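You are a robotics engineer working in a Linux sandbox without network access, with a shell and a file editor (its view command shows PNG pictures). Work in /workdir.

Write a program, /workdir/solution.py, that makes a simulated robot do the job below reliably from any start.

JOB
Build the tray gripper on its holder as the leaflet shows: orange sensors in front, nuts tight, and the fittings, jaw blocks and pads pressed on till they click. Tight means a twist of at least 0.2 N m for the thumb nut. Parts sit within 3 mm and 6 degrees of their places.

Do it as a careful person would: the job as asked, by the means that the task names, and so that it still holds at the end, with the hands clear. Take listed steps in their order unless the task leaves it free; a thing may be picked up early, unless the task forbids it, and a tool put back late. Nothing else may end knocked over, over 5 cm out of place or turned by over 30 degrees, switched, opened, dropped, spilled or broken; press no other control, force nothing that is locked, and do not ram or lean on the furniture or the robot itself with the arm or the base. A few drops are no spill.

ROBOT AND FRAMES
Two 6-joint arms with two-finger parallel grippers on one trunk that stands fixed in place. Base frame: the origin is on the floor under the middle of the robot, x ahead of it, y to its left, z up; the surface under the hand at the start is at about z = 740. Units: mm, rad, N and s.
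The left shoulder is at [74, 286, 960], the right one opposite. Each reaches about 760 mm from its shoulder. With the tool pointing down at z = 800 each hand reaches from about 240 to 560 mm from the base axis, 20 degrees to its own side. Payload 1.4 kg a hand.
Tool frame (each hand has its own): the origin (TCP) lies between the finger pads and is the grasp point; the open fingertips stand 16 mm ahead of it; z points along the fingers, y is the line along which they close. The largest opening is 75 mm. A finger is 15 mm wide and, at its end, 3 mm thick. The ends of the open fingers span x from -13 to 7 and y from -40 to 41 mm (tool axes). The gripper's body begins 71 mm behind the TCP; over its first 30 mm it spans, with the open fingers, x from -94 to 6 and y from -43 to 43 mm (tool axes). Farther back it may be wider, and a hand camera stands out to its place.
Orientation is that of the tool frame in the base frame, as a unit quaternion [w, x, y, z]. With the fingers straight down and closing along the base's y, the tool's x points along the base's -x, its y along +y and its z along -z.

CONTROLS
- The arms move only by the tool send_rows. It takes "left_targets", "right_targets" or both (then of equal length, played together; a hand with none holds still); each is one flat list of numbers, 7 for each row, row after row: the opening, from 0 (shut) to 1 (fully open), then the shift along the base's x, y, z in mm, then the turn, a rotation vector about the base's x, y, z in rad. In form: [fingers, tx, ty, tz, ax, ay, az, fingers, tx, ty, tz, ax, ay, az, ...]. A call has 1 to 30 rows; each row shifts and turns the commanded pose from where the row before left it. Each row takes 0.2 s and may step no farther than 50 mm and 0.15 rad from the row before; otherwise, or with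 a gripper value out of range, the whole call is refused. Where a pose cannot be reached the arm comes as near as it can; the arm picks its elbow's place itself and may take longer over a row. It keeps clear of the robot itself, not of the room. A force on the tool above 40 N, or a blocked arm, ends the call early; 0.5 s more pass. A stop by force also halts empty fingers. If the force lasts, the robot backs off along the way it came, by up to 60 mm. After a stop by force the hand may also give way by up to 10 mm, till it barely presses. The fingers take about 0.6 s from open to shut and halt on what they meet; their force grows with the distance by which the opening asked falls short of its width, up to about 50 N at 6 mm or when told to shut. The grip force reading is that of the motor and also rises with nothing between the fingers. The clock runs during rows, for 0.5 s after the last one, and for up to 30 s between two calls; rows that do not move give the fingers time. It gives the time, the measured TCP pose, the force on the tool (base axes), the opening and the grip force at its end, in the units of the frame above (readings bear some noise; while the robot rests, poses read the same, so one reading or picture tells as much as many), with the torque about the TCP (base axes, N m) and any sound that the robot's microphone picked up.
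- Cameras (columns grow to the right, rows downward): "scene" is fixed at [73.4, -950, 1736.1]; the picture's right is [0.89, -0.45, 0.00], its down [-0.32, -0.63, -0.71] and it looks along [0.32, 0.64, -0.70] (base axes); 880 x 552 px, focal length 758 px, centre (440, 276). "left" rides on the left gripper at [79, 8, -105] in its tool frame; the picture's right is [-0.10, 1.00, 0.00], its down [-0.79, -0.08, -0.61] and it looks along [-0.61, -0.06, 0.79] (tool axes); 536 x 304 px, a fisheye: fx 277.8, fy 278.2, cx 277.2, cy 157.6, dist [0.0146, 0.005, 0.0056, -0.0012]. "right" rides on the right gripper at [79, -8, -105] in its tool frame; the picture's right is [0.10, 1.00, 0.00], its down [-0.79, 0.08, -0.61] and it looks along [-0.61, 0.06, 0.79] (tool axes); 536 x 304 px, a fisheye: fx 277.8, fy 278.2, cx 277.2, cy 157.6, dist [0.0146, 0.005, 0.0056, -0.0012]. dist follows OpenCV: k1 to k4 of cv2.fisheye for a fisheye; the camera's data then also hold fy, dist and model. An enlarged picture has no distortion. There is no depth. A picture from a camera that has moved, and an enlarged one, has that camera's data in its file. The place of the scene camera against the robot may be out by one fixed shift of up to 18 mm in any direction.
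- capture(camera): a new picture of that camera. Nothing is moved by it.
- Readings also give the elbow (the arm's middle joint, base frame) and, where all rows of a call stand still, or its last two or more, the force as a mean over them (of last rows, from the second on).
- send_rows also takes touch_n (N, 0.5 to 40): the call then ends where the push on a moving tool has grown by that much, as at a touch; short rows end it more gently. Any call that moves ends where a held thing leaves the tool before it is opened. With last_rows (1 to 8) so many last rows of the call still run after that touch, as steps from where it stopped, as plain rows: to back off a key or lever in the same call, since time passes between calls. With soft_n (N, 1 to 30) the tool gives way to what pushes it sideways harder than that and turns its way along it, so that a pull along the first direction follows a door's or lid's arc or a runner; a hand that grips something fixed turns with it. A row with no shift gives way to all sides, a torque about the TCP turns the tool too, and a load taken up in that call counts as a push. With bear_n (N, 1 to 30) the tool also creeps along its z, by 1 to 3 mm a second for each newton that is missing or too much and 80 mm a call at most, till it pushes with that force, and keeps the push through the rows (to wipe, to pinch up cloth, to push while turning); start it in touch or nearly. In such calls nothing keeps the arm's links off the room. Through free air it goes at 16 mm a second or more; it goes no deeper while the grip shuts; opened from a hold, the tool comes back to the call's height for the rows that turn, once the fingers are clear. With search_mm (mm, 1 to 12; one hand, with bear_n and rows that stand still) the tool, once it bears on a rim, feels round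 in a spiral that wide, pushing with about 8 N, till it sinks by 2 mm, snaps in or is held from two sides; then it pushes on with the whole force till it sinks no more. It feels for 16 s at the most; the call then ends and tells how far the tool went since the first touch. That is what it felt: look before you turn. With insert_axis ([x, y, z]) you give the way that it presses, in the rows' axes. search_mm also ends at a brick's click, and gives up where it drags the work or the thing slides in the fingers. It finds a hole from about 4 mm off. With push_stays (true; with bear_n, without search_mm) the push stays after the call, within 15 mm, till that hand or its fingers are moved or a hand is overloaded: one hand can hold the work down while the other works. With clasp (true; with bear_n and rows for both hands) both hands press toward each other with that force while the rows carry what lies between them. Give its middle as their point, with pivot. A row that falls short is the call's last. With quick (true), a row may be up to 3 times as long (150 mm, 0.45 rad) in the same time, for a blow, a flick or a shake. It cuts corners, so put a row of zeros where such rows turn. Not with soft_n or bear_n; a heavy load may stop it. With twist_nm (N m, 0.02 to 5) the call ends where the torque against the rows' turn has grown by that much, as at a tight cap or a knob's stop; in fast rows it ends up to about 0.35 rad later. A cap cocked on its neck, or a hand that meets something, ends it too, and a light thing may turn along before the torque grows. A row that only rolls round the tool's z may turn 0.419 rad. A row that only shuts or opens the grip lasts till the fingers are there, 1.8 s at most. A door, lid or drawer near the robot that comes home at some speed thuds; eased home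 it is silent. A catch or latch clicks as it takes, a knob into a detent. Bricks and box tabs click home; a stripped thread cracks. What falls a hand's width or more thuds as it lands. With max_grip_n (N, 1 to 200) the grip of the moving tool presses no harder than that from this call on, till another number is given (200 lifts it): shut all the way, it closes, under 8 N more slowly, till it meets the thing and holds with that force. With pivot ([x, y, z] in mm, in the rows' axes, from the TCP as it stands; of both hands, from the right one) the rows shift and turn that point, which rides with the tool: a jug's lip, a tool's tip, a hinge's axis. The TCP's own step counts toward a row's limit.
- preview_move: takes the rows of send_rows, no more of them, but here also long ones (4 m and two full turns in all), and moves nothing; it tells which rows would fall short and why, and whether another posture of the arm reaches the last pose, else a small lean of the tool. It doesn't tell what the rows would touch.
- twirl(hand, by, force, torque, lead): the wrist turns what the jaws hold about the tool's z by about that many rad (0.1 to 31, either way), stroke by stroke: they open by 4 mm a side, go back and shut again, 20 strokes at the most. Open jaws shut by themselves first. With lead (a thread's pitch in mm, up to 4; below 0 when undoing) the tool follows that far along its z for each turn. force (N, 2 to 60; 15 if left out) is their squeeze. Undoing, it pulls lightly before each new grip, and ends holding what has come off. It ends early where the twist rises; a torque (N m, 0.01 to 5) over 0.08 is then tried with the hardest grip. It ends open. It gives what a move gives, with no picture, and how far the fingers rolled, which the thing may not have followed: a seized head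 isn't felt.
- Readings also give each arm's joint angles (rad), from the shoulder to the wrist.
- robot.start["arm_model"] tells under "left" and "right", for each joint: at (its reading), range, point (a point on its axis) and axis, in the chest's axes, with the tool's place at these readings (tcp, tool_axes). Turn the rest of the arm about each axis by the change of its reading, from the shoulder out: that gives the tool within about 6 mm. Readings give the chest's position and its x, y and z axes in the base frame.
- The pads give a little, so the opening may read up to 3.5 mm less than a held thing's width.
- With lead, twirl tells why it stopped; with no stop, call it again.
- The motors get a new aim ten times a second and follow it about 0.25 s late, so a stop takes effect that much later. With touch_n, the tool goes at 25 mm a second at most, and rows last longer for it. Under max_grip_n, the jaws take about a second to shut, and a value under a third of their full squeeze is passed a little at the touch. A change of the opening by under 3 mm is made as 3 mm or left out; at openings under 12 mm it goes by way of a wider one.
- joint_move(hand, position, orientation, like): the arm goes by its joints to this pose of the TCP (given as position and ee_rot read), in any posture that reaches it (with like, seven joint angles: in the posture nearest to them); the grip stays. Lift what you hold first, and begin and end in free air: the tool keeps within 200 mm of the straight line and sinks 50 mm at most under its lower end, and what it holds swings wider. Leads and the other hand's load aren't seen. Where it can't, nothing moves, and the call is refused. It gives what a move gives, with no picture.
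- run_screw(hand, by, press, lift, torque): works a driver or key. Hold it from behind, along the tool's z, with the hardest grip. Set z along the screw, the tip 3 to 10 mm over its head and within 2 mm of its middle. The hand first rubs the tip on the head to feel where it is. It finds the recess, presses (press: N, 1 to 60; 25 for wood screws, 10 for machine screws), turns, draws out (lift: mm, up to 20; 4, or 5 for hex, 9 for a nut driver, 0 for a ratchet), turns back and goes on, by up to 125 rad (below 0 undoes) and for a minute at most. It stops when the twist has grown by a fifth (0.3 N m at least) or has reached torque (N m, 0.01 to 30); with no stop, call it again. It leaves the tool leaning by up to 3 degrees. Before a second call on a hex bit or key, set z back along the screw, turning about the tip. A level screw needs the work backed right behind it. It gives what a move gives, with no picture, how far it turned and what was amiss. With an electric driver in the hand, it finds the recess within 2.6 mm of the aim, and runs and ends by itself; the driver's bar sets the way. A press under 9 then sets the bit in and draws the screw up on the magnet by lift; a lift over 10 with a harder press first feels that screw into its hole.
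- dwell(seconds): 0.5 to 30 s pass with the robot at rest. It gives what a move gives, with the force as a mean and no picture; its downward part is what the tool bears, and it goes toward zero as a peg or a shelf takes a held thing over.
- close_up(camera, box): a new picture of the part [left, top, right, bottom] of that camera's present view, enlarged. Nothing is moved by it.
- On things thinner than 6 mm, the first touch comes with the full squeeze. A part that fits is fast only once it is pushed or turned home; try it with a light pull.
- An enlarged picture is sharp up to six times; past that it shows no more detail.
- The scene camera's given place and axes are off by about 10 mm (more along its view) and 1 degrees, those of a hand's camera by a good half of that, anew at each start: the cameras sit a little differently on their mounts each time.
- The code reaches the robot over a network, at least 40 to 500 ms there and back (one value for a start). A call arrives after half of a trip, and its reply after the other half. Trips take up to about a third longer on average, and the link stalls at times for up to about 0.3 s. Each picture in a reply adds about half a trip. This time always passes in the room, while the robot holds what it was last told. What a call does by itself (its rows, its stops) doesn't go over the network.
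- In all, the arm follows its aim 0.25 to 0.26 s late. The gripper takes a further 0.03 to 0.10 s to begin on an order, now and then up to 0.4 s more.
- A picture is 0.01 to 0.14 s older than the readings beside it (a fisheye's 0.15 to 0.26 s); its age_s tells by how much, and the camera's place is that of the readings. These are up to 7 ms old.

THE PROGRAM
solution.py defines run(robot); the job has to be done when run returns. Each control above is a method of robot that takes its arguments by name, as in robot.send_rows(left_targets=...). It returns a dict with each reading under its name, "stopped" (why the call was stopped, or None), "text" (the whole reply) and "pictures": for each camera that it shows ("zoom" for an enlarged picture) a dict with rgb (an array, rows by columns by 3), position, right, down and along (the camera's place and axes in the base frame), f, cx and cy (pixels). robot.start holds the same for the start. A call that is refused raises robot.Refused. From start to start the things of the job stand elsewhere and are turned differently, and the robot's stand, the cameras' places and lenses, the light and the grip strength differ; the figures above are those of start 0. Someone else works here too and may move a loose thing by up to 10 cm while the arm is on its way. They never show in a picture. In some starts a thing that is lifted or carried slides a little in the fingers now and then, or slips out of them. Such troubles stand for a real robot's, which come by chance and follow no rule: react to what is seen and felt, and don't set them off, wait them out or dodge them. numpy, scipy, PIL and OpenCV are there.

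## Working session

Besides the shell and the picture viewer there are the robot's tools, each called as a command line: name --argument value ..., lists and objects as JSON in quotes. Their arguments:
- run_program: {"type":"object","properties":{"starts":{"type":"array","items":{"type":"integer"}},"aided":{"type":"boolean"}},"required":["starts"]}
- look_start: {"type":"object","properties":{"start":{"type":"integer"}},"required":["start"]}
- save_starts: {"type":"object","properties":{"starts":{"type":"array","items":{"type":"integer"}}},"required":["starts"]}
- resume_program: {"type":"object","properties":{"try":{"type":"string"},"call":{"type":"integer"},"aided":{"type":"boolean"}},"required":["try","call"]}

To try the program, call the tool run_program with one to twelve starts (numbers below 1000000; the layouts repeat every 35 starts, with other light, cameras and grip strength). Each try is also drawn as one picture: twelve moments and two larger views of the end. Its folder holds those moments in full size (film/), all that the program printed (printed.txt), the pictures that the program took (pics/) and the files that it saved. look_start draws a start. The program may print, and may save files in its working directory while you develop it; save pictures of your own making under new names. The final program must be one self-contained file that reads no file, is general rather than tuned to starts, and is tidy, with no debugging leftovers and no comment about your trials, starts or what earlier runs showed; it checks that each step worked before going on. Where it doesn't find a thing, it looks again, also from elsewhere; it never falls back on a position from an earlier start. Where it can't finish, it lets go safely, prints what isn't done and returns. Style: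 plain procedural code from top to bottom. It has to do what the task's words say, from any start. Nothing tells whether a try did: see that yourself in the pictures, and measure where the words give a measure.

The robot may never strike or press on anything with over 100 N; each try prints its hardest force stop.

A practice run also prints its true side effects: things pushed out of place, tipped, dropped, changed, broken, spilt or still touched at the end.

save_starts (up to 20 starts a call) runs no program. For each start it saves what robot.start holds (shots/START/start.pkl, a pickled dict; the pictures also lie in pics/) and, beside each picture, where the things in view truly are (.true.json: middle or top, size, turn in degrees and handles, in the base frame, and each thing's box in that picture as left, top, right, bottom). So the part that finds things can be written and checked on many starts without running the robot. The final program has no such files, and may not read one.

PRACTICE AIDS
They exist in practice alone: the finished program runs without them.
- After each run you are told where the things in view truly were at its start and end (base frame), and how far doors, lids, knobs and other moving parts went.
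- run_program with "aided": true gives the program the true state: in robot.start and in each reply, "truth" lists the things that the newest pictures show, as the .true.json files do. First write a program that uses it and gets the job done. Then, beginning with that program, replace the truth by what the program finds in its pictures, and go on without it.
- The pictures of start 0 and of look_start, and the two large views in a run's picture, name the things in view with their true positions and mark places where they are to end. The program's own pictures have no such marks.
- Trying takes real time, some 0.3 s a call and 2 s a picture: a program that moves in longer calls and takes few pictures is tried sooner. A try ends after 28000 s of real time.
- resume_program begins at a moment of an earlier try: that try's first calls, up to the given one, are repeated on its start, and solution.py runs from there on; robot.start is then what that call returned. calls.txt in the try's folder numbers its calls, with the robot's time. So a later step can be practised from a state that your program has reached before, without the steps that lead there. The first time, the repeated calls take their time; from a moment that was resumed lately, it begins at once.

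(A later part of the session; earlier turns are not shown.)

```bash
cd /workdir; cat src/60_plan.py
```

```text
# ---------------------------------------------------------------------------------- keeping clear

def finger_at(z, column):
    return np.interp(z, FINGER[::-1, 0], FINGER[::-1, column])


def hand_balls(hand):
    """Balls that fill a gripper: x, y, z, radius, and the side to which they move as it opens."""
    balls = [(x, y, -76, 15, 0) for x in (-85, -59, -32, -6) for y in (-33, -11, 11, 33)]
    balls += [(-44, 0, -110, 33, 0), (-44, 0, -140, 33, 0), (89, 8 if hand == "left" else -8, -119, 16, 0)]
    balls += [(x, 0, -119, 10, 0) for x in (0, 22, 44, 66)] + [(-80, 0, -106, 19, 0)]
    for z in (14.8, 11.5, 7.5, 2.5, -3, -10, -18, -27, -37, -50):
        r, back = finger_at(z, 2) / 2, finger_at(z, 1)
        for x in np.linspace(back + r, 6 - r, int((6 - back - 2 * r) / (2.5 + 1.5 * r)) + 2):
            balls += [(x, side * r, z, r, side) for side in (-1, 1)]
    return np.array(balls, float)


BALLS = {hand: hand_balls(hand) for hand in HANDS}


def balls_at(hand, T, gap):
    """The centres and radii of a gripper's balls; the farther from the tips, the more room they are given."""
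    balls = BALLS[hand]
    centres = balls[:, :3] + np.multiply.outer(np.multiply.outer(gap, balls[:, 4] / 2), Y)
    return apply(T, centres), balls[:, 3] + .03 * length(balls[:, :3] - 16 * Z).clip(10, 120) - .3


def arm_balls(hand, q):
    """The centres and radii of balls that fill the forearm, the wrist and the motor that stands out from it."""
    _, joints, axes = skeleton(hand, q)
    elbow, cuff, wrist = (joints[..., i, None, :] for i in (2, 3, 4))
    centres = [elbow + (cuff - elbow) * np.linspace(0, 1, 6)[:, None], wrist, wrist + 62 * axes[..., 4, None, :]]
    return np.concatenate(centres, axis=-2), np.r_[np.full(6, 50.), 46., 44.]


def distance_to(body, points):
    """A lower bound for how far points, in a shape's frame, are from it."""
    best = np.inf
    for planes, (low, high) in zip(body["planes"], body["boxes"]):
        boxed = length(np.maximum(0, np.maximum(low - points, points - high)))
        depth = depth_outside(planes, points)
        best = np.minimum(best, np.where(boxed > 0, np.maximum(depth, boxed), depth))
    return best


def clearance(centres, radii, obstacles, enough):
    """For each set of balls, how far it keeps from the table and the obstacles, up to enough."""
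    points, radii = centres.reshape(-1, 3), np.broadcast_to(radii, centres.shape[:-1]).ravel()
    room = np.minimum(points[:, 2] - radii - TABLE, enough)
    x, y, floor, reach = points[:, 0].copy(), points[:, 1].copy(), points[:, 2] - radii - enough, radii + enough
    for body, T in obstacles:
        corners = apply(T, body["corners"])
        low, high = corners.min(0), corners.max(0)
        near = np.flatnonzero((floor < high[2]) & (np.abs(y - (low[1] + high[1]) / 2) < reach + (high[1] - low[1]) / 2))
        near = near[np.abs(x[near] - (low[0] + high[0]) / 2) < reach[near] + (high[0] - low[0]) / 2]
        if len(near):
            room[near] = np.minimum(room[near], distance_to(body, apply(inverse(T), points[near])) - radii[near])
    return room.reshape(centres.shape[:-1]).min(-1)


def robot_clearance(hand, T, gap, obstacles, enough, load=None):
    """How far an arm with its tool at the frames T keeps from the obstacles; load: points that ride on the tool."""
    sets = [balls_at(hand, T, gap), arm_balls(hand, joints_for(hand, T)[0])]
    sets += [] if load is None else [(apply(T, load), np.zeros(len(load)))]
    return clearance(np.concatenate([s[0] for s in sets], axis=-2), np.concatenate([s[1] for s in sets]), obstacles, enough)


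def bias_of(arm, read=None):
    """By how much an arm's joints truly stand off their readings."""
    read = arm["read"] if read is None else read
    return joints_for(arm["name"], locate_hand(arm, read)[0])[0] - joints_for(arm["name"], read, as_read=True)[0]


def load_points(arm):
    if arm["holds"] is None:
        return None
    body = SHAPES[arm["holds"]["kind"]]
    return apply(relation(arm["holds"], arm)[0], np.vstack([body["corners"][::3], body["edges"][::4, :3]]))


def hazards():
    """Shapes and frames for the columns in which missing parts most likely are."""
    return [(shape(box((-r - 25, -r - 25, -300), (r + 25, r + 25, .3 * r), edges=False)), shift(t["last"]))
            for t in world["things"] if not t["known"] and t["last"] is not None for r in [SHAPES[t["kind"]]["radius"]]]


def shortest_route(costs):
    """The cheapest chain of stops from stop 0 to stop 1, or None."""
    best, before = costs[0].copy(), np.zeros(len(costs), int)
    for _ in range(4):
        through = best[:, None] + costs
        before = np.where(through.min(0) < best - 1e-9, through.argmin(0), before)
        best = np.minimum(best, through.min(0))
    route = [1]
    while route[0]:
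        route.insert(0, before[route[0]])
    return route if np.isfinite(best[1]) else None


def stops_near(arm, T):
    """Joint values through which a tool may leave the frame T, or come to it."""
    inward, end = unit((BASE[arm["name"]] - T[:3, 3]) * [1, 1, 0]), joints_for(arm["name"], T)[0]
    stops = [shift(up * Z + back * inward) @ T for up in (0, 40, 90, 160) for back in (0, 70, 150) if up or back]
    stops += [shift(up * Z) @ T @ shift(-45 * Z) for up in (0, 50)]
    q, margin = joints_for(arm["name"], np.array(stops), bias_of(arm))
    return [*q[margin > 0], *(np.r_[end[0], upper, 1.4, wrist, end[4] / 2, end[5]] for upper, wrist in ((0, 1.1), (.25, .5)))]


def odd_stops(arm, T, is_clear):
    """Stops in any direction that a hemmed-in tool can reach from the frame T, the highest first."""
    end = joints_for(arm["name"], T)[0]
    q = end + world["random"].normal(size=(150, 6)) * [.2, .2, .25, .3, .3, .3]
    q = np.clip(q, LOWEST + bias_of(arm), HIGHEST + bias_of(arm))
    heights = balls_at(arm["name"], skeleton(arm["name"], q)[0], 0.)[0][..., 2].min(1)
    return [stop for stop in q[np.argsort(-heights)[:90]] if is_clear(end, stop, 3)][:8]


def find_path(arm, goal, gap):
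    """Joint values that lead an arm's tool to the frame goal and keep clear, or None."""
    hand, load, other = arm["name"], load_points(arm), other_arm(arm)
    obstacles, ends = bodies(but=[arm["holds"]]) + [(hand_shape(other["gap"]), pose(other))], np.array([pose(arm), goal])
    obstacles += [hazard for hazard in hazards() if robot_clearance(hand, ends, gap, [hazard], 14).min() > 2]
    tight, low = (robot_clearance(hand, ends, gap, *args, load) - 1 for args in ((obstacles, 14), ([], 60)))

    def effort(a, b):
        tips = skeleton(hand, a)[0][..., :3, 3] - skeleton(hand, b)[0][..., :3, 3]
        return np.maximum(length(tips) / 300, np.abs(a - b).max(-1) * .9) + .15

    def is_clear(a, b, ample):
        """The room that is asked for grows from what there is at the ends; with ample room, so does the height,
        and a load stays over the table."""
        T = skeleton(hand, np.linspace(a, b, int(effort(a, b) * 30) + 2))[0]
        away = length(T[:, None, :3, 3] - ends[:, :3, 3])
        if ample > 10 and (robot_clearance(hand, T, gap, [], 60, load) < np.minimum(55, (low + .3 * away).min(1))).any():
            return False
        if ample > 3 and load is not None and within_table(T[:, :3, 3]).min() < min(50, within_table(ends[:, :3, 3]).min() - 5):
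            return False
        needed = np.minimum(ample, (tight + .002 * (ample - 3) ** 2 * away).min(1))
        return (robot_clearance(hand, T, gap, obstacles, 14, load) >= needed).all()

    q = np.array([*joints_for(hand, ends)[0], *stops_near(arm, ends[0]), *stops_near(arm, ends[1])])
    for i, ample in enumerate((13, 8, 8, 3)):
        if i == 2:
            q = np.array([*q, *odd_stops(arm, ends[0], is_clear), *odd_stops(arm, ends[1], is_clear)])
        costs, checked = effort(q[:, None], q), set()
        while route := shortest_route(costs):
            legs = [leg for leg in zip(route, route[1:]) if leg not in checked]
            if not legs:
                return q[route]
            for a, b in legs:
                checked |= {(a, b), (b, a)}
                if not is_clear(q[a], q[b], ample):
                    costs[a, b] = costs[b, a] = np.inf
                    break
    return None


# ---------------------------------------------------------------------------------- choosing grips

BACK_OFF = 42.  # how far the open hand backs off a part along the fingers
EYE = np.array([79., 0., -105.])  # about where a camera is in the tool frame
SQUARE = np.zeros(2)  # the skew of fingers that come square to a part's faces

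# Ever bolder ways to grip: how much of the safety margins is given up, and the skews in degrees.
BOLDNESS = ((0, [(0, 0)]), (1, [(0, 0)]), (.5, [(0, 15), (12, 0)]), (1, [(12, 15)]), (2, [(0, 0)]),
            (1, [(0, 30), (22, 0), (20, 20)]))


def grips_of(kind):
    """The ways to hold a part: tool frames and pinched spots in the part's frame, the widths and the costs."""
    if kind in world["grips"]:
        return world["grips"][kind]
    body, facts, found = SHAPES[kind], KINDS[kind], []
    for point, axis, width, halves, cost in facts["pinches"]:
        grid = np.meshgrid(*(np.linspace(-h, h, int(2 * h) + 1) for h in halves))
        pinched = np.stack(grid, axis=-1).reshape(-1, 3) + point
        anchors = [depth * Z for depth in (2, 8, 12.5, 16.5)]
        anchors += [(x, 0, 15.3 - 1 * (width <= 8)) for x in (-5, 5) if 2 in halves or width <= 8]
        for y in (axis,) if facts["sides"] > 2 else (axis, -axis):
            z = X if axis[2] else -Z
            tilts = np.arange(1 if axis[2] and facts["sides"] > 2 else 40) * 9 * DEG
            for R in turn(np.outer(tilts, y)) @ np.c_[np.cross(y, z), y, z]:
                for anchor in anchors:
                    T = frame(R, point - R @ anchor)
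                    u, _, w = apply(inverse(T), pinched).T
                    touching = pinched[(u < 5.6) & (u > finger_at(w, 1) + .4) & (w < 15.6) & (w > -16)]
                    hold = np.sqrt(12 * touching.var(0).sum()) if len(touching) > 2 else 0
                    if hold > 3:
                        lever = length((touching.mean(0) - body["middle"]) * (1 - np.abs(axis)))
                        found.append((T, width, cost + (14 + 4 * facts["mass"] * lever) / hold, touching.mean(0)))
    frames, widths, costs, spots = (np.array(column) for column in zip(*found))
    centres, _ = balls_at("left", frames, widths + 1.5)
    radii = BALLS["left"][:, 3] + 5 * (BALLS["left"][:, 4] == 0)
    fine = (distance_to(body, centres) - radii).min(1) > 0
    world["grips"][kind] = {"frames": frames[fine], "widths": widths[fine], "costs": costs[fine], "spots": spots[fine]}
    return world["grips"][kind]


def opening_for(width, skew=SQUARE):
    return np.minimum(width + 10. + np.abs(skew) @ [30, 55], 75.)


def pinch_frames(kind, T, seated=False, skew=SQUARE):
    """The tool's frames for a part at the frame T, by grip and spin.
    A skew leans the fingers sideways and turns them about the vertical, both about the pinched spot."""
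    grips, spun = grips_of(kind), T @ spins_of(kind, seated)
    spots, tools = np.swapaxes(apply(spun, grips["spots"]), 0, 1), spun @ grips["frames"][:, None]
    turns = turn((skew[0] * np.cross(Z, tools[..., :3, 1]) + skew[1] * Z).reshape(-1, 3))
    return shift(spots) @ frame(turns).reshape(tools.shape) @ shift(-spots) @ tools


def spins_of(kind, seated=False):
    """The turns that leave a part the same. A loose dowel is also the same end for end."""
    sides = ROUND if seated and kind == "nut" else KINDS[kind]["sides"]
    spins = about(Z, np.arange(sides) * 2 * np.pi / sides)
    return np.concatenate([spins, half_turn(kind, X) @ spins]) if kind == "dowel" and not seated else spins


def posture_costs(hand, tools, way_out, bias, slack=0.):
    """What it costs to work with the tool at these frames, apart from obstacles; infinite out of reach."""
    q, margin = joints_for(hand, tools, bias)
    margin, bend = margin + .04 * slack, q[..., 2]
    near = margin > 0
    for T in (tools[near] @ shift(-BACK_OFF * Z), shift(way_out) @ tools[near]):
        q, left = joints_for(hand, T, bias)
        margin[near], bend[near] = np.minimum(margin[near], left + .02 + .04 * slack), np.minimum(bend[near], q[..., 2] + .08)
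    view, stretch = np.arcsin(tools[..., 2, :3] @ unit(EYE)), np.maximum(.75 - bend, 0) / .22
    costs = ((view - 46 * DEG) / (30 * DEG)) ** 2 + 2 * tools[..., 2, 1] ** 2 + stretch ** 2 + .1 / (np.maximum(margin, 0) + .03)
    return np.where(margin > .025, costs, np.inf)


def tool_costs(hand, tools, gaps, way_out, obstacles, slack=0.):
    """What it costs to take or leave a part with the tool at these frames; infinite where the arm cannot.
    A slack of 1 gives up the safety margins."""
    cost = posture_costs(hand, tools, way_out, bias_of(world[hand]), slack)
    gaps = np.broadcast_to(gaps, cost.shape)
    for away, back, needed in ((0, 0, 1.), (0, 1, 4.), (1, 0, 2.), (0, .4, 1.5)):
        near = np.isfinite(cost)
        if near.any():
            frames = shift(away * way_out) @ tools[near] @ shift(-back * BACK_OFF * Z)
            room = robot_clearance(hand, frames, gaps[near], obstacles, 8) - needed + 1.3 * slack
            cost[near] += np.where(room > 0, .5 / (np.abs(room) + .3), np.inf)
    return cost


def station_costs(thing, T, way_out, seated=False, slack=0., skew=SQUARE, later=()):
    """The cost of taking or leaving a part at the frame T, by arm, grip and spin of the part. The camera should see it.
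    Skewed fingers both have to meet the part, which they turn as they shut. later: obstacles that are yet to come."""
    tools, obstacles = pinch_frames(thing["kind"], T, seated, skew), [*bodies(but=[] if skew.any() else [thing]), *later]
    widths = np.broadcast_to(grips_of(thing["kind"])["widths"][:, None], tools.shape[:2])
    costs = np.array([tool_costs(hand, tools, opening_for(widths, skew), way_out, obstacles, slack) for hand in HANDS])
    near = np.isfinite(costs).any(0)
    if near.any():
        top = apply(T, SHAPES[thing["kind"]]["middle"] * [1, 1, 1.5])
        costs[:, near] += 5 * hidden(top + seated * way_out, apply(tools[near], EYE) + seated * way_out, bodies(but=[thing]))
    if skew.any() and near.any():
        centres, radii = balls_at("left", inverse(T) @ tools[near] @ shift(-2 * Z), widths[near] - 1)
        met = distance_to(SHAPES[thing["kind"]], centres) < radii
        costs[:, near] += np.where(np.all([met[:, BALLS["left"][:, 4] == side].any(1) for side in (-1, 1)], axis=0), 0, np.inf)
    return costs


def way_out_of(thing):
    """The shift that frees a part from where it is."""
    if thing["on"] is None:
        return 30 * Z
    return pose(thing)[:3, 2] * (KINDS[thing["kind"]]["travel"] + 12)


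def seat_of(step):
    return pose(step["on"]) @ step["seat"]


def way_to(step, beyond=12.):
    """The shift from a seat to where a part is clear of it by that much."""
    return seat_of(step)[:3, 2] * (KINDS[step["kind"]]["travel"] + beyond)


def free_spots(thing):
    """Open places on the table, spread over its near part."""
    grid = np.stack(np.meshgrid(np.arange(290, 561, 18.), np.arange(-468, 469, 18.), [TABLE + 5]), axis=-1).reshape(-1, 3)
    room = np.min([distance_to(body, apply(inverse(T), grid)) for body, T in bodies(but=[thing])], axis=0)
    room = np.minimum(np.minimum(room, within_table(grid) - 25) - SHAPES[thing["kind"]]["radius"], 70)
    cells = (grid[:, 0] > 420) * 100 + np.round(grid[:, 1] / 150)
    best = [np.flatnonzero(cells == c)[room[cells == c].argmax()] for c in np.unique(cells)]
    return [grid[i, :2] for i in best if room[i] > 14]


def layovers(thing):
    """Frames in which a part may be set down on its way, with rough costs by arm and grip."""
    kind, grips, spots = thing["kind"], grips_of(thing["kind"]), free_spots(thing)
    frames, costs = [], []
    for rest, price in LAYOVERS[kind]:
        upright_round = KINDS[kind]["sides"] > 2 and abs(rest[2, 2]) > .9
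        places = np.array([resting(kind, about(Z, yaw * DEG) @ rest, *spot) for spot in spots
                           for yaw in range(0, 1 if upright_round else 360, 20)])
        tools = spins_of(kind)[:None if KINDS[kind]["sides"] > 2 else 1] @ grips["frames"][:, None]
        gaps = np.broadcast_to(opening_for(grips["widths"])[:, None], tools.shape[:2])
        room = clearance(*balls_at("left", places[0] @ tools, gaps), [], 8) - 1
        cost = np.full((len(places), 2) + room.shape, np.inf, np.float32)
        for i, hand in enumerate(HANDS):
            postures = posture_costs(hand, places[:, None] @ tools[room > 0], 30 * Z, bias_of(world[hand]))
            cost[:, i][:, room > 0] = postures + .5 / (room[room > 0] + .3) + price / 2
        frames.append(places)
        costs.append(cost.min(-1))
    return np.concatenate(frames), np.concatenate(costs), np.repeat([p for _, p in LAYOVERS[kind]], [len(f) for f in frames])


def plan(thing, seat, at_seat, shunned, slack, skew, later=()):
    """The next leg of a part's way to its seat: cost, arm, grip, where it goes and whether that is the seat.
    With obstacles that are yet to come, it goes to a place on the table where they do not hinder."""
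    kind, grips, leg = thing["kind"], grips_of(thing["kind"]), 5.
    start = station_costs(thing, pose(thing), way_out_of(thing), False, slack, skew)
    taking = start.min(-1) + grips["costs"] + shunned
    if not np.isfinite(taking.min() + at_seat.min()):
        return None
    onward, stop = at_seat.min(-1), np.full(taking.shape, -1)
    exact = {}
    if later or (taking + onward).min() > taking.min() + onward.min() + leg + 2:
        frames, rough, prices = layovers(thing)
        middles = apply(frames, SHAPES[kind]["middle"])
        for tries in range(31):
            rough[~np.isin(np.arange(len(frames)), list(exact))] += np.inf if tries == 30 else 0
            onward, stop, routes = at_seat.min(-1), np.full(taking.shape, -1), []
            for must_stop in (False, False, bool(later)):
                leaving = (rough + (onward + grips["costs"])).reshape(len(frames), -1)
                onward = np.where(must_stop, np.inf, onward)
                routes.append((stop, leaving.argmin(1)))
                through = rough + (leaving.min(1) + leg)[:, None, None]
                stop = np.where(through.min(0) < onward, through.argmin(0), stop)
                onward = np.minimum(onward, through.min(0))
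            unsure, i = [], stop.flat[(taking + onward).argmin()]
            for earlier, choices in routes[::-1]:
                if i >= 0:
                    unsure += [i] * (i not in exact)
                    i = earlier.flat[choices[i]]
            for i in unsure:
                rough[(length(middles - middles[i]) < 40) & ~np.isin(np.arange(len(frames)), list(exact))] += .15
                exact[i] = station_costs(thing, frames[i], 30 * Z, later=later)
                rough[i] = exact[i].min(-1) + prices[i] / 2
            if not unsure:
                break
    h, g = np.unravel_index((taking + onward).argmin(), taking.shape)
    if not np.isfinite(taking[h, g] + onward[h, g]):
        return None
    i, tool = stop[h, g], pinch_frames(kind, pose(thing), False, skew)[g, start[h, g].argmin()]
    spin = inverse(pose(thing)) @ tool @ inverse(grips["frames"][g])
    target = seat @ spins_of(kind, True)[at_seat[h, g].argmin()] if i < 0 else frames[i] @ spins_of(kind)[exact[i][h, g].argmin()]
    return {"cost": taking[h, g] + onward[h, g], "arm": world[HANDS[h]], "spin": spin, "grip": grips["frames"][g],
            "width": grips["widths"][g], "slack": slack, "skew": skew, "target": target, "final": i < 0}


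def candidates(kind):
    """The parts that may be taken for a step; one that has strayed comes first."""
    parts = [t for t in things(kind) if not t["done"]]
    return [t for t in parts if t["last"] is not None][:1] or parts


def next_leg(step, shunned):
    """The part that is best taken for a step and its next leg, by bolder grips where there is no safe one.
    None if there is none."""
    parts = candidates(step["kind"])
    for slack, sizes in BOLDNESS if parts else ():
        at_seat = station_costs(parts[0], seat_of(step), way_to(step), True, min(slack, 1))
        skews = np.unique([(a * lean, b * yaw) for lean, yaw in sizes for a in (-1, 1) for b in (-1, 1)], axis=0) * DEG
        legs = [(t, leg) for t in parts for skew in skews if t["on"] is None or not skew.any()
                if (leg := plan(t, seat_of(step), at_seat, shunned, slack, skew))]
        if legs:
            return min(legs, key=lambda pair: pair[1]["cost"])
    return None


def steps_to_come(kind):
    """The shapes and frames of the parts that are yet to be put on before the last one of a kind, and that one's seat."""
    places = [(step, pose(things("holder")[0]) @ step["place"]) for step in world["steps"] if step["part"] is None]
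    own = max((i for i, (step, _) in enumerate(places) if step["kind"] == kind), default=0)
    return [(SHAPES[step["kind"]], T) for step, T in places[:own]], places[own][1]


def leg_aside(thing, slack, more=(), direct=False):
    """A leg to an open place on the table from which a part can still go to its seat when its turn comes, or None.
    more: further obstacles to keep away from. A direct leg may also lead to the seat itself."""
    later, seat = steps_to_come(thing["kind"])
    at_seat = station_costs(thing, seat, seat[:3, 2] * 25, True, 1, SQUARE, later)
    return plan(thing, seat, at_seat, 0, slack, SQUARE, [] if direct else [*later, *more])


def way_aside(thing):
    """A leg to an open place for a loose part that the growing assembly would hem in. None for any other."""
    later = steps_to_come(thing["kind"])[0]
    for slack in (0, 1) if later else ():
        now, then = ((station_costs(thing, pose(thing), 30 * Z, False, slack, SQUARE, more).min(-1)
                      + grips_of(thing["kind"])["costs"]).min() for more in ([], later))
        if then > now + 7:
            return leg_aside(thing, slack)
        if np.isfinite(then):
            break
    return None


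def in_the_way(thing):
    """The nearest part that rises beside another one and can be taken away, with its leg. Or None."""
    keep_free = [(shape(box((-70, -70, -20), (70, 70, 40), edges=False)), shift(middle(thing)))]
    others = [(length(corners_of(t)[:, :2] - middle(thing)[:2]).min(), t) for t in things(*LAYOVERS) if not t["done"]]
    for distance, other in sorted(others, key=lambda pair: pair[0]):
        if other is not thing and distance < 15 + corners_of(other)[:, 2].max() - TABLE:
            if leg := leg_aside(other, 0, keep_free) or leg_aside(other, 1, keep_free) or leg_aside(other, 1, direct=True):
                return other, leg
    return None


def fingertip_frames(point):
    """Tool frames, in many attitudes, whose lowest fingertip corner is at a point."""
    yaw, tilt, side = (angles.ravel() * DEG for angles in np.meshgrid(range(0, 360, 15), range(-54, 73, 9), range(-60, 61, 20)))
    R = about(Z, yaw) @ about(Y, np.pi - tilt) @ about(X, side)
    return shift(point) @ R @ shift(-16 * Z + np.outer(5 * np.sign(R[:, 2, 0].round(3)), X))


def pushes(thing):
    """Ways to push a part across the table without sliding along it: where the fingertips start,
    the direction, and the part's frames after each 5 mm."""
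    body, corners = SHAPES[thing["kind"]], corners_of(thing)
    outline = np.insert(ConvexHull(corners[:, :2]).equations, 2, 0, axis=1)
    height = corners[:, 2].min() + max(2, .3 * np.ptp(corners[:, 2]))
    for way in about(Z, np.arange(16) * np.pi / 8)[:, :3, 0]:
        across = (corners - middle(thing)) @ np.cross(Z, way)
        for aside in (0, .75 * across.min(), .75 * across.max())[:1 + 2 * (body["radius"] > 30)]:
            origin, facing = middle(thing) + aside * np.cross(Z, way), outline[outline[:, :3] @ way < -1e-3]
            entries = -(facing[:, :3] @ origin + facing[:, 3]) / (facing[:, :3] @ way)
            point, inward, frames = origin + entries.max() * way, -facing[entries.argmax(), :3], [pose(thing)]
            for far in range(0, 90, 5):
                lever = (point + far * way - apply(frames[-1], body["middle"])) * [1, 1, 0]
                rate = np.cross(lever, way)[2] / (.3 * body["radius"] ** 2 + lever @ lever)
                if unit(way - rate * np.cross(Z, lever)) @ inward < .8 and (aside or body["radius"] > 30):
                    break
                frames.append(shift(point + (far + 5) * way) @ about(Z, 5 * rate) @ shift(-point - far * way) @ frames[-1])
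                inward = turn(5 * rate * Z) @ inward
            yield np.r_[point[:2] - 9 * way[:2], height], way, frames


def drags(thing):
    """Ways to drag a part by pressing on the leading end of its top, given like the pushes."""
    corners = corners_of(thing)
    top = corners[corners[:, 2] > corners[:, 2].max() - 1]
    for way in about(Z, np.arange(16) * np.pi / 8)[:, :3, 0]:
        ahead = top[top @ way >= top.mean(0) @ way].mean(0) - top.mean(0)
        point = top.mean(0) + ahead * max(1 - 11 / (length(ahead) + 1), 0)
        yield np.r_[point[:2], top[:, 2].max() + 1.5], way, shift(np.outer(range(0, 95, 5), way)) @ pose(thing)


def plan_nudge(thing, slack):
    """How the shut fingertips best push or drag a part to where it is easier to grip:
    arm, tool frame, shift, and where the part's middle will be. None if they cannot."""
    kind, options = thing["kind"], []
    obstacles, firm, body = bodies(but=[thing]), bodies(but=loose_things()), SHAPES[thing["kind"]]
    for price, (point, way, frames) in [(0, push) for push in pushes(thing)] + [(2, drag) for drag in drags(thing)]:
        tools = fingertip_frames(point)
        costs = np.array([tool_costs(hand, tools, 0., 15 * Z, bodies(), slack) for hand in HANDS])
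        for far in (far for far in (15, 30, 45, 65, 90) if far < 5 * len(frames)):
            there, ends = frames[far // 5], shift((far + 7) * way) @ tools
            ahead = obstacles + [(body, shift(7 * way) @ there)]
            costs = np.maximum(costs, [tool_costs(hand, ends, 0., 15 * Z, ahead, slack) for hand in HANDS])
            if not np.isfinite(costs.min()) or room_for(kind, there, firm) < min(room_for(kind, frames[0], firm), 0) - 2:
                break
            place = apply(there, body["middle"])
            grip = (station_costs(thing, there, 30 * Z, slack=1).min(-1) + grips_of(kind)["costs"]).min()
            reach = min(length((place - BASE[hand])[:2]) for hand in HANDS)
            hand, i = np.unravel_index(costs.argmin(), costs.shape)
            if within_table(place) > 60:
                options.append((price + min(grip, 30) + reach / 30 + costs.min() / 3 + 3 * world["random"].random(),
                                world[HANDS[hand]], tools[i], (far + 7) * way, place))
    return min(options, key=lambda option: option[0])[1:] if options else None
```

```bash
cd /workdir; grep -v "  fit " runs/032_start22/log.txt | cut -c1-200 | sed -n '/> clear_round/,$p' | grep -v -E "send_|PIC|TRUTH|EST|travel|check_load" | head -90; echo ======; grep -v "  fit " runs/032_start21/log.txt | cut -c1-200 | sed -n '/> clear_round/,$p' | grep -v -E "send_|PIC|TRUTH|EST|travel|check_load" | head -90
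```

```text
  80.7 c30  > clear_round buffer
  80.7 c30   > in_the_way buffer
  82.2 c30   < in_the_way tuple [592. -92. 799.] cost31.1 left w64.0 sl0 sk0,0 t80s0>t-9s0 [434.8 339.7 742. ] yaw-20.0 tilt90.0
  82.2 c30   > take plate leg
 104.9 c39   < take True 
 104.9 c39   > set_down left [434.8 339.7 742. ] yaw-20.0 tilt90.0
 132.7 c46   < set_down True 
 132.7 c46  < clear_round True 
 132.7 c46  > clear_round buffer
 132.7 c46   > in_the_way buffer
 133.3 c46   < in_the_way tuple [ 592. -135.  799.] cost10.2 left w4.0 sl1 sk0,0 t63s1>t63s0 final
 133.3 c46   > take plate leg
 160.5 c56   < take True 
 160.5 c56   > put_away left False
 160.5 c56   < put_away False 
 160.5 c56  < clear_round True 
 160.6 c56  SNAP call 55
 160.6 c56  > fit_part pad
 160.7 c56   > next_leg pad arr
 161.4 c56   < next_leg None 
 161.4 c56   > free_up pad 0
 161.4 c56    > nudge pad
 161.4 c56     > plan_nudge pad 1
 162.6 c56     < plan_nudge None 
 162.6 c56     > plan_nudge pad 2
 163.7 c56     < plan_nudge None 
 163.7 c56    < nudge False 
 163.7 c56    > forget pad
 163.7 c56    < forget None 
 163.7 c56   < free_up None 
 163.7 c56   > go_and_see arr list
 197.5 c59   < go_and_see right 
 204.8 c61   > settle pic pad pic
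 204.8 c61   < settle None [749.  -93.6 740.1] yaw-83.8 tilt0.1 mid [749.  -93.7 749.4] n70 e0.86 c1.00 sc0.28
 204.9 c61   > next_leg pad arr
 205.6 c61   < next_leg None 
 205.6 c61   > free_up pad 1
 205.6 c61    > nudge pad
 205.6 c61     > plan_nudge pad 1
 208.6 c61     < plan_nudge tuple right t60s59 tip [ 759. -144.  746.] way [ 0. 22.  0.] from [749. -94. 749.] [749.  -93.6 740.1] yaw-83.8 tilt0.1
 240.3 c70     > forget pad
 240.3 c70     < forget None 
 240.3 c70    < nudge True 
 240.3 c70   < free_up None 
 240.3 c70   > go_and_see arr list
 256.3 c72   < go_and_see right 
 263.1 c74   > settle pic pad pic
 263.1 c74   < settle None [747.6 -83.6 740. ] yaw97.2 tilt0.2 mid [747.6 -83.6 749.3] n90 e0.86 c1.00 sc0.27
 263.2 c74   > next_leg pad arr
 263.8 c74   < next_leg None 
 263.8 c74   > free_up pad 2
 263.8 c74    > nudge pad
 263.8 c74     > plan_nudge pad 1
 266.4 c74     < plan_nudge tuple right t60s59 tip [ 758. -134.  746.] way [ 0. 37.  0.] from [748. -84. 749.] [747.6 -83.6 740. ] yaw97.2 tilt0.2
 300.8 c81     > forget pad
 300.8 c81     < forget None 
 300.8 c81    < nudge True 
 300.8 c81   < free_up None 
 300.8 c81   > go_and_see arr list
 317.7 c83   < go_and_see right 
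 324.0 c85   > settle pic pad pic
 324.0 c85   < settle None [747.2 -55.8 740. ] yaw96.6 tilt0.1 mid [747.1 -55.7 749.3] n90 e0.88 c1.00 sc0.28
 324.1 c85   > next_leg pad arr
 324.7 c85   < next_leg None 
 324.7 c85   > free_up pad 3
 324.7 c85    > clear_round pad
 324.7 c85     > in_the_way pad
 324.7 c85     < in_the_way None 
 324.7 c85    < clear_round False 
 324.7 c85    > nudge pad
 324.7 c85     > plan_nudge pad 1
 327.2 c85     < plan_nudge tuple right t60s59 tip [748. -78. 761.] way [-37. -90.   0.] from [747. -56. 749.] [747.2 -55.8 740. ] yaw96.6 tilt0.1
 361.9 c92     > forget pad
 361.9 c92     < forget None 
 361.9 c92    < nudge True 
 361.9 c92   < free_up None 
 361.9 c92   > go_and_see arr list
 382.1 c96   < go_and_see right 
 388.7 c98   > settle pic pad pic
 388.7 c98   < settle None [ 717.8 -137.1  739.9] yaw87.0 tilt0.2 mid [ 717.8 -137.1  749.2] n90 e0.86 c0.90 sc0.24
 388.8 c98   > next_leg pad arr
 389.5 c98   < next_leg None 
 389.5 c98   > free_up pad 4
 389.5 c98    > nudge pad
 389.5 c98     > plan_nudge pad 1
 394.3 c98     < plan_nudge tuple right t40s40 tip [ 716. -163.  760.] way [-69. -69.   0.] from [ 718. -137.  749.] [ 717.8 -137.1  739.9] yaw87.0 tilt0.2
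 442.1 c106     > forget pad
 442.1 c106     < forget None 
 442.1 c106    < nudge True 
 442.1 c106   < free_up None 
======
  86.2 c32  > clear_round buffer
  86.2 c32   > in_the_way buffer
  87.8 c32   < in_the_way tuple [ 593. -244.  799.] cost4.8 right w4.0 sl1 sk0,0 t45s1>t45s0 final
  87.8 c32   > take plate leg
 110.8 c42   < take True 
 110.8 c42   > put_away right False
 110.9 c42    > set_down right [425.6 322.5 751.1] yaw60.0 tilt20.3
 138.6 c50    < set_down True 
 138.6 c50   < put_away True 
 138.6 c50   > forget plate
 138.6 c50   < forget None 
 138.6 c50   > go_and_see arr list
 146.8 c52   < go_and_see left 
 171.0 c57   > find_fallen pic plate list
 176.7 c57   < find_fallen True [427.1 326.5 740.2] yaw60.0 tilt0.9 mid [426.6 325.7 795.2] on None
 176.7 c57  < clear_round True 
 176.7 c57  SNAP call 52
 176.7 c57  > fit_part plate
 176.7 c57   > next_leg plate arr
 177.0 c57   < next_leg tuple [427. 326. 795.] cost9.2 left w4.0 sl0 sk0,0 t64s0>t63s0 final
 177.0 c57   > take plate leg
 204.9 c67   < take True 
 204.9 c67   > put_away left False
 204.9 c67    > set_down left [416.1 259.5 767.1] yaw90.1 tilt57.8
 224.0 c73    < set_down True 
 224.0 c73   < put_away True 
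 224.0 c73  < fit_part True 
 224.0 c73  missing []
```

```bash
cd /workdir; cat src/25_parts.py; cat dev/sc.py
```

```text
# ---------------------------------------------------------------------------------- parts
# Every part goes in along its own -z. Per kind: how it can rest on the table, the colour that
# gives it away, its mass in kg, how many equal sides it has about z, how far it slides home,
# and where it is pinched: (point, closing axis, width, half sizes of the pinched face, cost).

def tipped(*degrees):
    return [about(Y, angle * DEG) for angle in degrees]


def rolled(*degrees):
    return [about(X, angle * DEG) for angle in degrees]


def level_pin(centre, side):
    """The frame of a lock pin whose knob starts at centre and points to that side."""
    return shift(centre) @ about(X, -side * np.pi / 2) @ shift(-25 * Z)


def end_to_end(size, half):
    return (0, 0, size / 2), Z, size, (half, half, 0), 6


ROUND = 24
KINDS = {
    "holder": dict(rests=tipped(0), colour=YELLOW),
    "rack": dict(rests=tipped(0), colour=ORANGE),
    "block": dict(rests=tipped(0), colour=RED),
    "leaflet": dict(rests=tipped(0), colour=LIGHT),
    "stand": dict(rests=tipped(0), colour=LIGHT),
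    "head": dict(rests=tipped(0, 90, -90, 180) + rolled(90), colour=LIGHT, mass=.7, sides=1, travel=45.5,
                 pinches=[((0, y, 20), X, 52, (0, 40, 11), abs(y) / 12) for y in (0, -45, 45)]
                 + [((0, y, 16), Z, 32, (24, 14, 0), 3) for y in (-52, 52)]),
    "adapter": dict(rests=tipped(0), colour=DARK, mass=.15, sides=1, travel=55.5,
                    pinches=[((0, y, 6), X, 52, (0, 25, 4), abs(y) / 20) for y in (0, -30, 30)]
                    + [((0, y, 4), X, 52, (0, 8, 4), 4) for y in (0, -46, 46)]
                    + [((0, y, 5), Z, 10, (20, 7, 0), 6) for y in (-47, 47)]),
    "jaw": dict(rests=rolled(0, 90) + tipped(90), colour=BLUE, mass=.15, sides=2, travel=9, resists=4,
                pinches=[((x, 0, z), Y, 24, (14, 0, 12), abs(x) / 15) for x, z in ((0, 20), (-44, 16), (44, 16))]
                + [((x, 0, 16), Z, 32, (12, 11, 0), 1 + abs(x) / 15) for x in (0, -46, 46)]),
    "nut": dict(rests=tipped(0, 180, 90, 46), colour=YELLOW, mass=.03, sides=12, travel=13.5, resists=6, thread=6, play=(1, 1, 8),
                pinches=[((0, 0, 10), Y, 25.1, (3, 0, 5), 0), end_to_end(15, 7)]),
    "pad": dict(rests=rolled(0, 90) + tipped(90), colour=LIGHT, mass=.02, sides=2, travel=10, resists=4,
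                pinches=[((x, 0, 11), Y, 16, (12, 0, 7), abs(x) / 10) for x in (0, -24, 24)]
                + [((x, 0, 9.4), Z, 18.6, (12, 7, 0), 2) for x in (0, -24, 24)]),
    "buffer": dict(rests=tipped(0, 90, 75, 180), colour=DARK, mass=.01, sides=ROUND, travel=13,
                   pinches=[((0, 0, 22.5), Y, 16, (0, 0, 7), 0), ((0, 0, 6), Y, 8, (0, 0, 5), 8), end_to_end(33, 2.5)]),
    "sensor": dict(rests=tipped(92, 76, 0, 180), colour=ORANGE, mass=.02, sides=ROUND, travel=13,
                   pinches=[((0, 0, z), Y, 13, (0, 0, 9), (z - 29) / 30) for z in (29, 37)]
                   + [((0, 0, 6), Y, 8, (0, 0, 5), 8), end_to_end(47.3, 2.5)]),
    "fitting": dict(rests=tipped(90, 75, 0, 180), colour=BLUE, mass=.02, sides=ROUND, travel=12, resists=5,
                    pinches=[((0, 0, 28), Y, 14.9, (0, 0, 5.5), 0), ((0, 0, 6), Y, 8, (0, 0, 4.5), 8), end_to_end(34.3, 2.5)]),
    "pin": dict(rests=tipped(90, 80, 180), colour=RED, mass=.01, sides=ROUND, travel=25,
                pinches=[((0, 0, 33), Y, 14, (0, 0, 6.5), 0), ((0, 0, 12), Y, 5, (0, 0, 9), 8), end_to_end(41, 1.5)]),
    "plate": dict(rests=rolled(90), colour=LIGHT, mass=.07, sides=2, travel=20, play=(1.6, .5, .4),
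                  pinches=[((x, 0, 97), Y, 4, (14, 0, 11), abs(x) / 20) for x in (0, -18, 18)]
                  + [((x, 0, z), Y, 4, (3, 0, 12), 6) for x in (-27.6, 27.6) for z in (14, 55)]
                  + [((0, 0, 13), Y, 4, (14, 0, 11), 6)]
                  + [((0, 0, z), X, 64, (0, 2, 20), 2) for z in (25, 60, 88)]
                  + [((x, 0, z), X, width, (0, 2, 12), 3 + abs(x) / 8)
                     for x, width in ((0, 9.9), (-27.6, 8.8), (27.6, 8.8)) for z in (50, 66)]),
    "dowel": dict(rests=tipped(0, 90), colour=GREY, mass=.01, sides=ROUND, travel=12,
                  pinches=[((0, 0, 24), Y, 8, (0, 0, 5.5), 0), end_to_end(30.6, 2.5)]),
}

# How a part may be set down on its way, and what the risk of that costs.
LAYOVERS = {kind: list(zip(rests, prices)) for kind, rests, prices in (
    ("head", tipped(0, 90, -90) + rolled(90), (0, 3, 3, 6)), ("adapter", tipped(0), (0,)),
    ("jaw", rolled(0, 90) + tipped(90), (0, 0, 3)), ("pad", rolled(0, 90) + tipped(90), (0, 0, 5)),
    ("nut", tipped(0, 90, 102), (0, 6, 8)), ("plate", rolled(90), (6,)), ("dowel", tipped(0, 90), (1, 6)),
    ("buffer", tipped(0, 90, 110), (1, 4, 9)), ("sensor", tipped(92), (3,)),
    ("fitting", tipped(90, 110), (3, 9)), ("pin", tipped(90, 110), (2, 9)))}

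# What the fixtures hold at first, in their own frames.
KIT = {
    "rack": [(kind, shift((x, y, z))) for kind, y, z in (("sensor", -24, 5), ("fitting", 24, 6)) for x in (-24, 24)],
    "stand": [("plate", shift((0, y, 4))) for y in (-22, 22)],
    "block": [("pin", level_pin((0, 30.8 * side, 23.7), side)) for side in (-1, 1)],
}
KIT_PLAY = {"plate": ((.4, .4, .1), (1.5, .3, .3)), "pin": ((.3, .3, .5), (1.2, .7, 0))}  # in mm and in degrees
FIXTURES = ("holder", "rack", "block", "leaflet", "stand")
FILLED = {kind: shape(SHAPES[kind], *(moved(SHAPES[part], T) for part, T in KIT[kind])) for kind in KIT}

# The leaflet's steps: each part with its seat in the holder's frame (x to the back, y to the left),
# and the kind of thing that it sits on.
STEPS = (
    [("dowel", shift((15, y, 28)), "holder") for y in (-13, 13)]
    + [("adapter", shift((0, 0, 40)), "holder"), ("head", shift((0, 0, 50)), "holder")]
    + [("nut", shift((0, y, 82)), "holder") for y in (-42, 42)]
    + [("fitting", shift((-6, y, 70)), "head") for y in (-14, 14)]
    + [("jaw", shift((0, y, 82)), "head") for y in (-75, 75)]
    + [("buffer", shift((47, y, 101)), "jaw") for y in (-75, 75)]
    + [("sensor", shift((-47, y, 101)), "jaw") for y in (-75, 75)]
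    + [("plate", shift((0, y, 94)), "jaw") for y in (-75, 75)]
    + [("pin", level_pin((0, 87 * side, 104), side), "jaw") for side in (-1, 1)]
    + [("pad", shift((0, y, 194)), "plate") for y in (-75, 75)])

CLICKING = ("fitting", "jaw", "pad")
PRESSES = (15, 21, 27, 33)  # the forces by which they are pressed on, one after the other
PITCH = 1.  # of the studs' thread

# Half turns after which a part looks much the same.
FLIPS = {"head": (Z,), "adapter": (X, Y, Z), "jaw": (X,), "pad": (X,), "plate": (X,)}


def half_turn(kind, axis):
    return shift(SHAPES[kind]["middle"]) @ about(axis, np.pi) @ shift(-SHAPES[kind]["middle"])


def resting(kind, R, x=0., y=0.):
    """The frame of a thing that lies on the table, turned by R, with its middle over x, y."""
    body = SHAPES[kind]
    middle = R[:3, :3] @ (body["middle"] * (kind not in FIXTURES))
    lowest = 0 if kind in FIXTURES else (body["corners"] @ R[2, :3]).min()
    return frame(R[:3, :3], (x - middle[0], y - middle[1], TABLE - lowest))


# synthetic scenes: scene(hx,hy,step_no) -> step, thing (all other loose things removed)
from tq import *
def scene(hx,hy,no):
    g=world.get('grips',{});layout(5,0);world['grips']=g;world.pop('odds',None);world['unseen']=np.ones(len(TABLE_GRID));H=things('holder')[0];d=np.r_[hx,hy,TABLE]-pose(H)[:3,3]
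    world['green']=1.*((TABLE_GRID[:,0]>hx-225)&(np.abs(TABLE_GRID[:,1]-hy)<560))
    for t in things(*FIXTURES): put(t,None,shift(d)@pose(t),np.eye(6)*1e-6)
    world['steps']=[{'kind':k,'place':p,'under':u,'part':None} for k,p,u in STEPS]
    for s in world['steps'][:no]:
        t=next(t for t in world['things'] if t['kind']==s['kind'] and not t['done']);put(t,H,s['place'],np.eye(6)*1e-6);t['done']=True;s['part']=t
    kind=STEPS[no][0];t=next(t for t in world['things'] if t['kind']==kind and not t['done'])
    for o in world['things']:
        if o is not t and o['kind'] not in FIXTURES and not o['done'] and o['on'] is None: o['known']=False;o['last']=None
    t['last']=np.zeros(3)
    return {'kind':kind,'on':H,'seat':STEPS[no][1]},t
def lay(t,R,x,y): put(t,None,resting(t['kind'],R,x,y),np.eye(6)*1e-6)
def solve(step,t,n=6):
    txt='';t0=time.time()
    for _ in range(n):
        c=next_leg(step,0)
        if c is None:
            if r:=nudge_test(t): txt+=r;continue
            return txt+' NONE'
        t,p=c;arm=p['arm'];A=pose(t)@p['spin']@p['grip']
        return txt+f" {arm['name'][0]}[{p['cost']:.0f} w{p['width']:.0f} {tdesc(A)} sl{p['slack']} sk{p['skew'][0]/DEG:.0f},{p['skew'][1]/DEG:.0f}]"+(' NOPATH' if find_path(arm,A@shift(-BACK_OFF*Z),opening_for(p['width'],p['skew'])) is None else '')+f' {time.time()-t0:.0f}s'
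    return txt+' LONG'
if __name__=='__main__':
    step,t=scene(530,100,19);lay(t,about(Z,7*DEG),746,-95);a=topview(t);print(solve(step,t))
    step,t=scene(530,-50,11);lay(t,about(Z,(180+67-90)*DEG)@about(Y,90*DEG),643,-215);b=topview(t);print(solve(step,t))
    step,t=scene(530,-50,11);lay(t,about(Z,(180+30)*DEG)@about(Y,90*DEG),643,-215);c=topview(t);print(solve(step,t))
    show([a,b,c],3,500)
```

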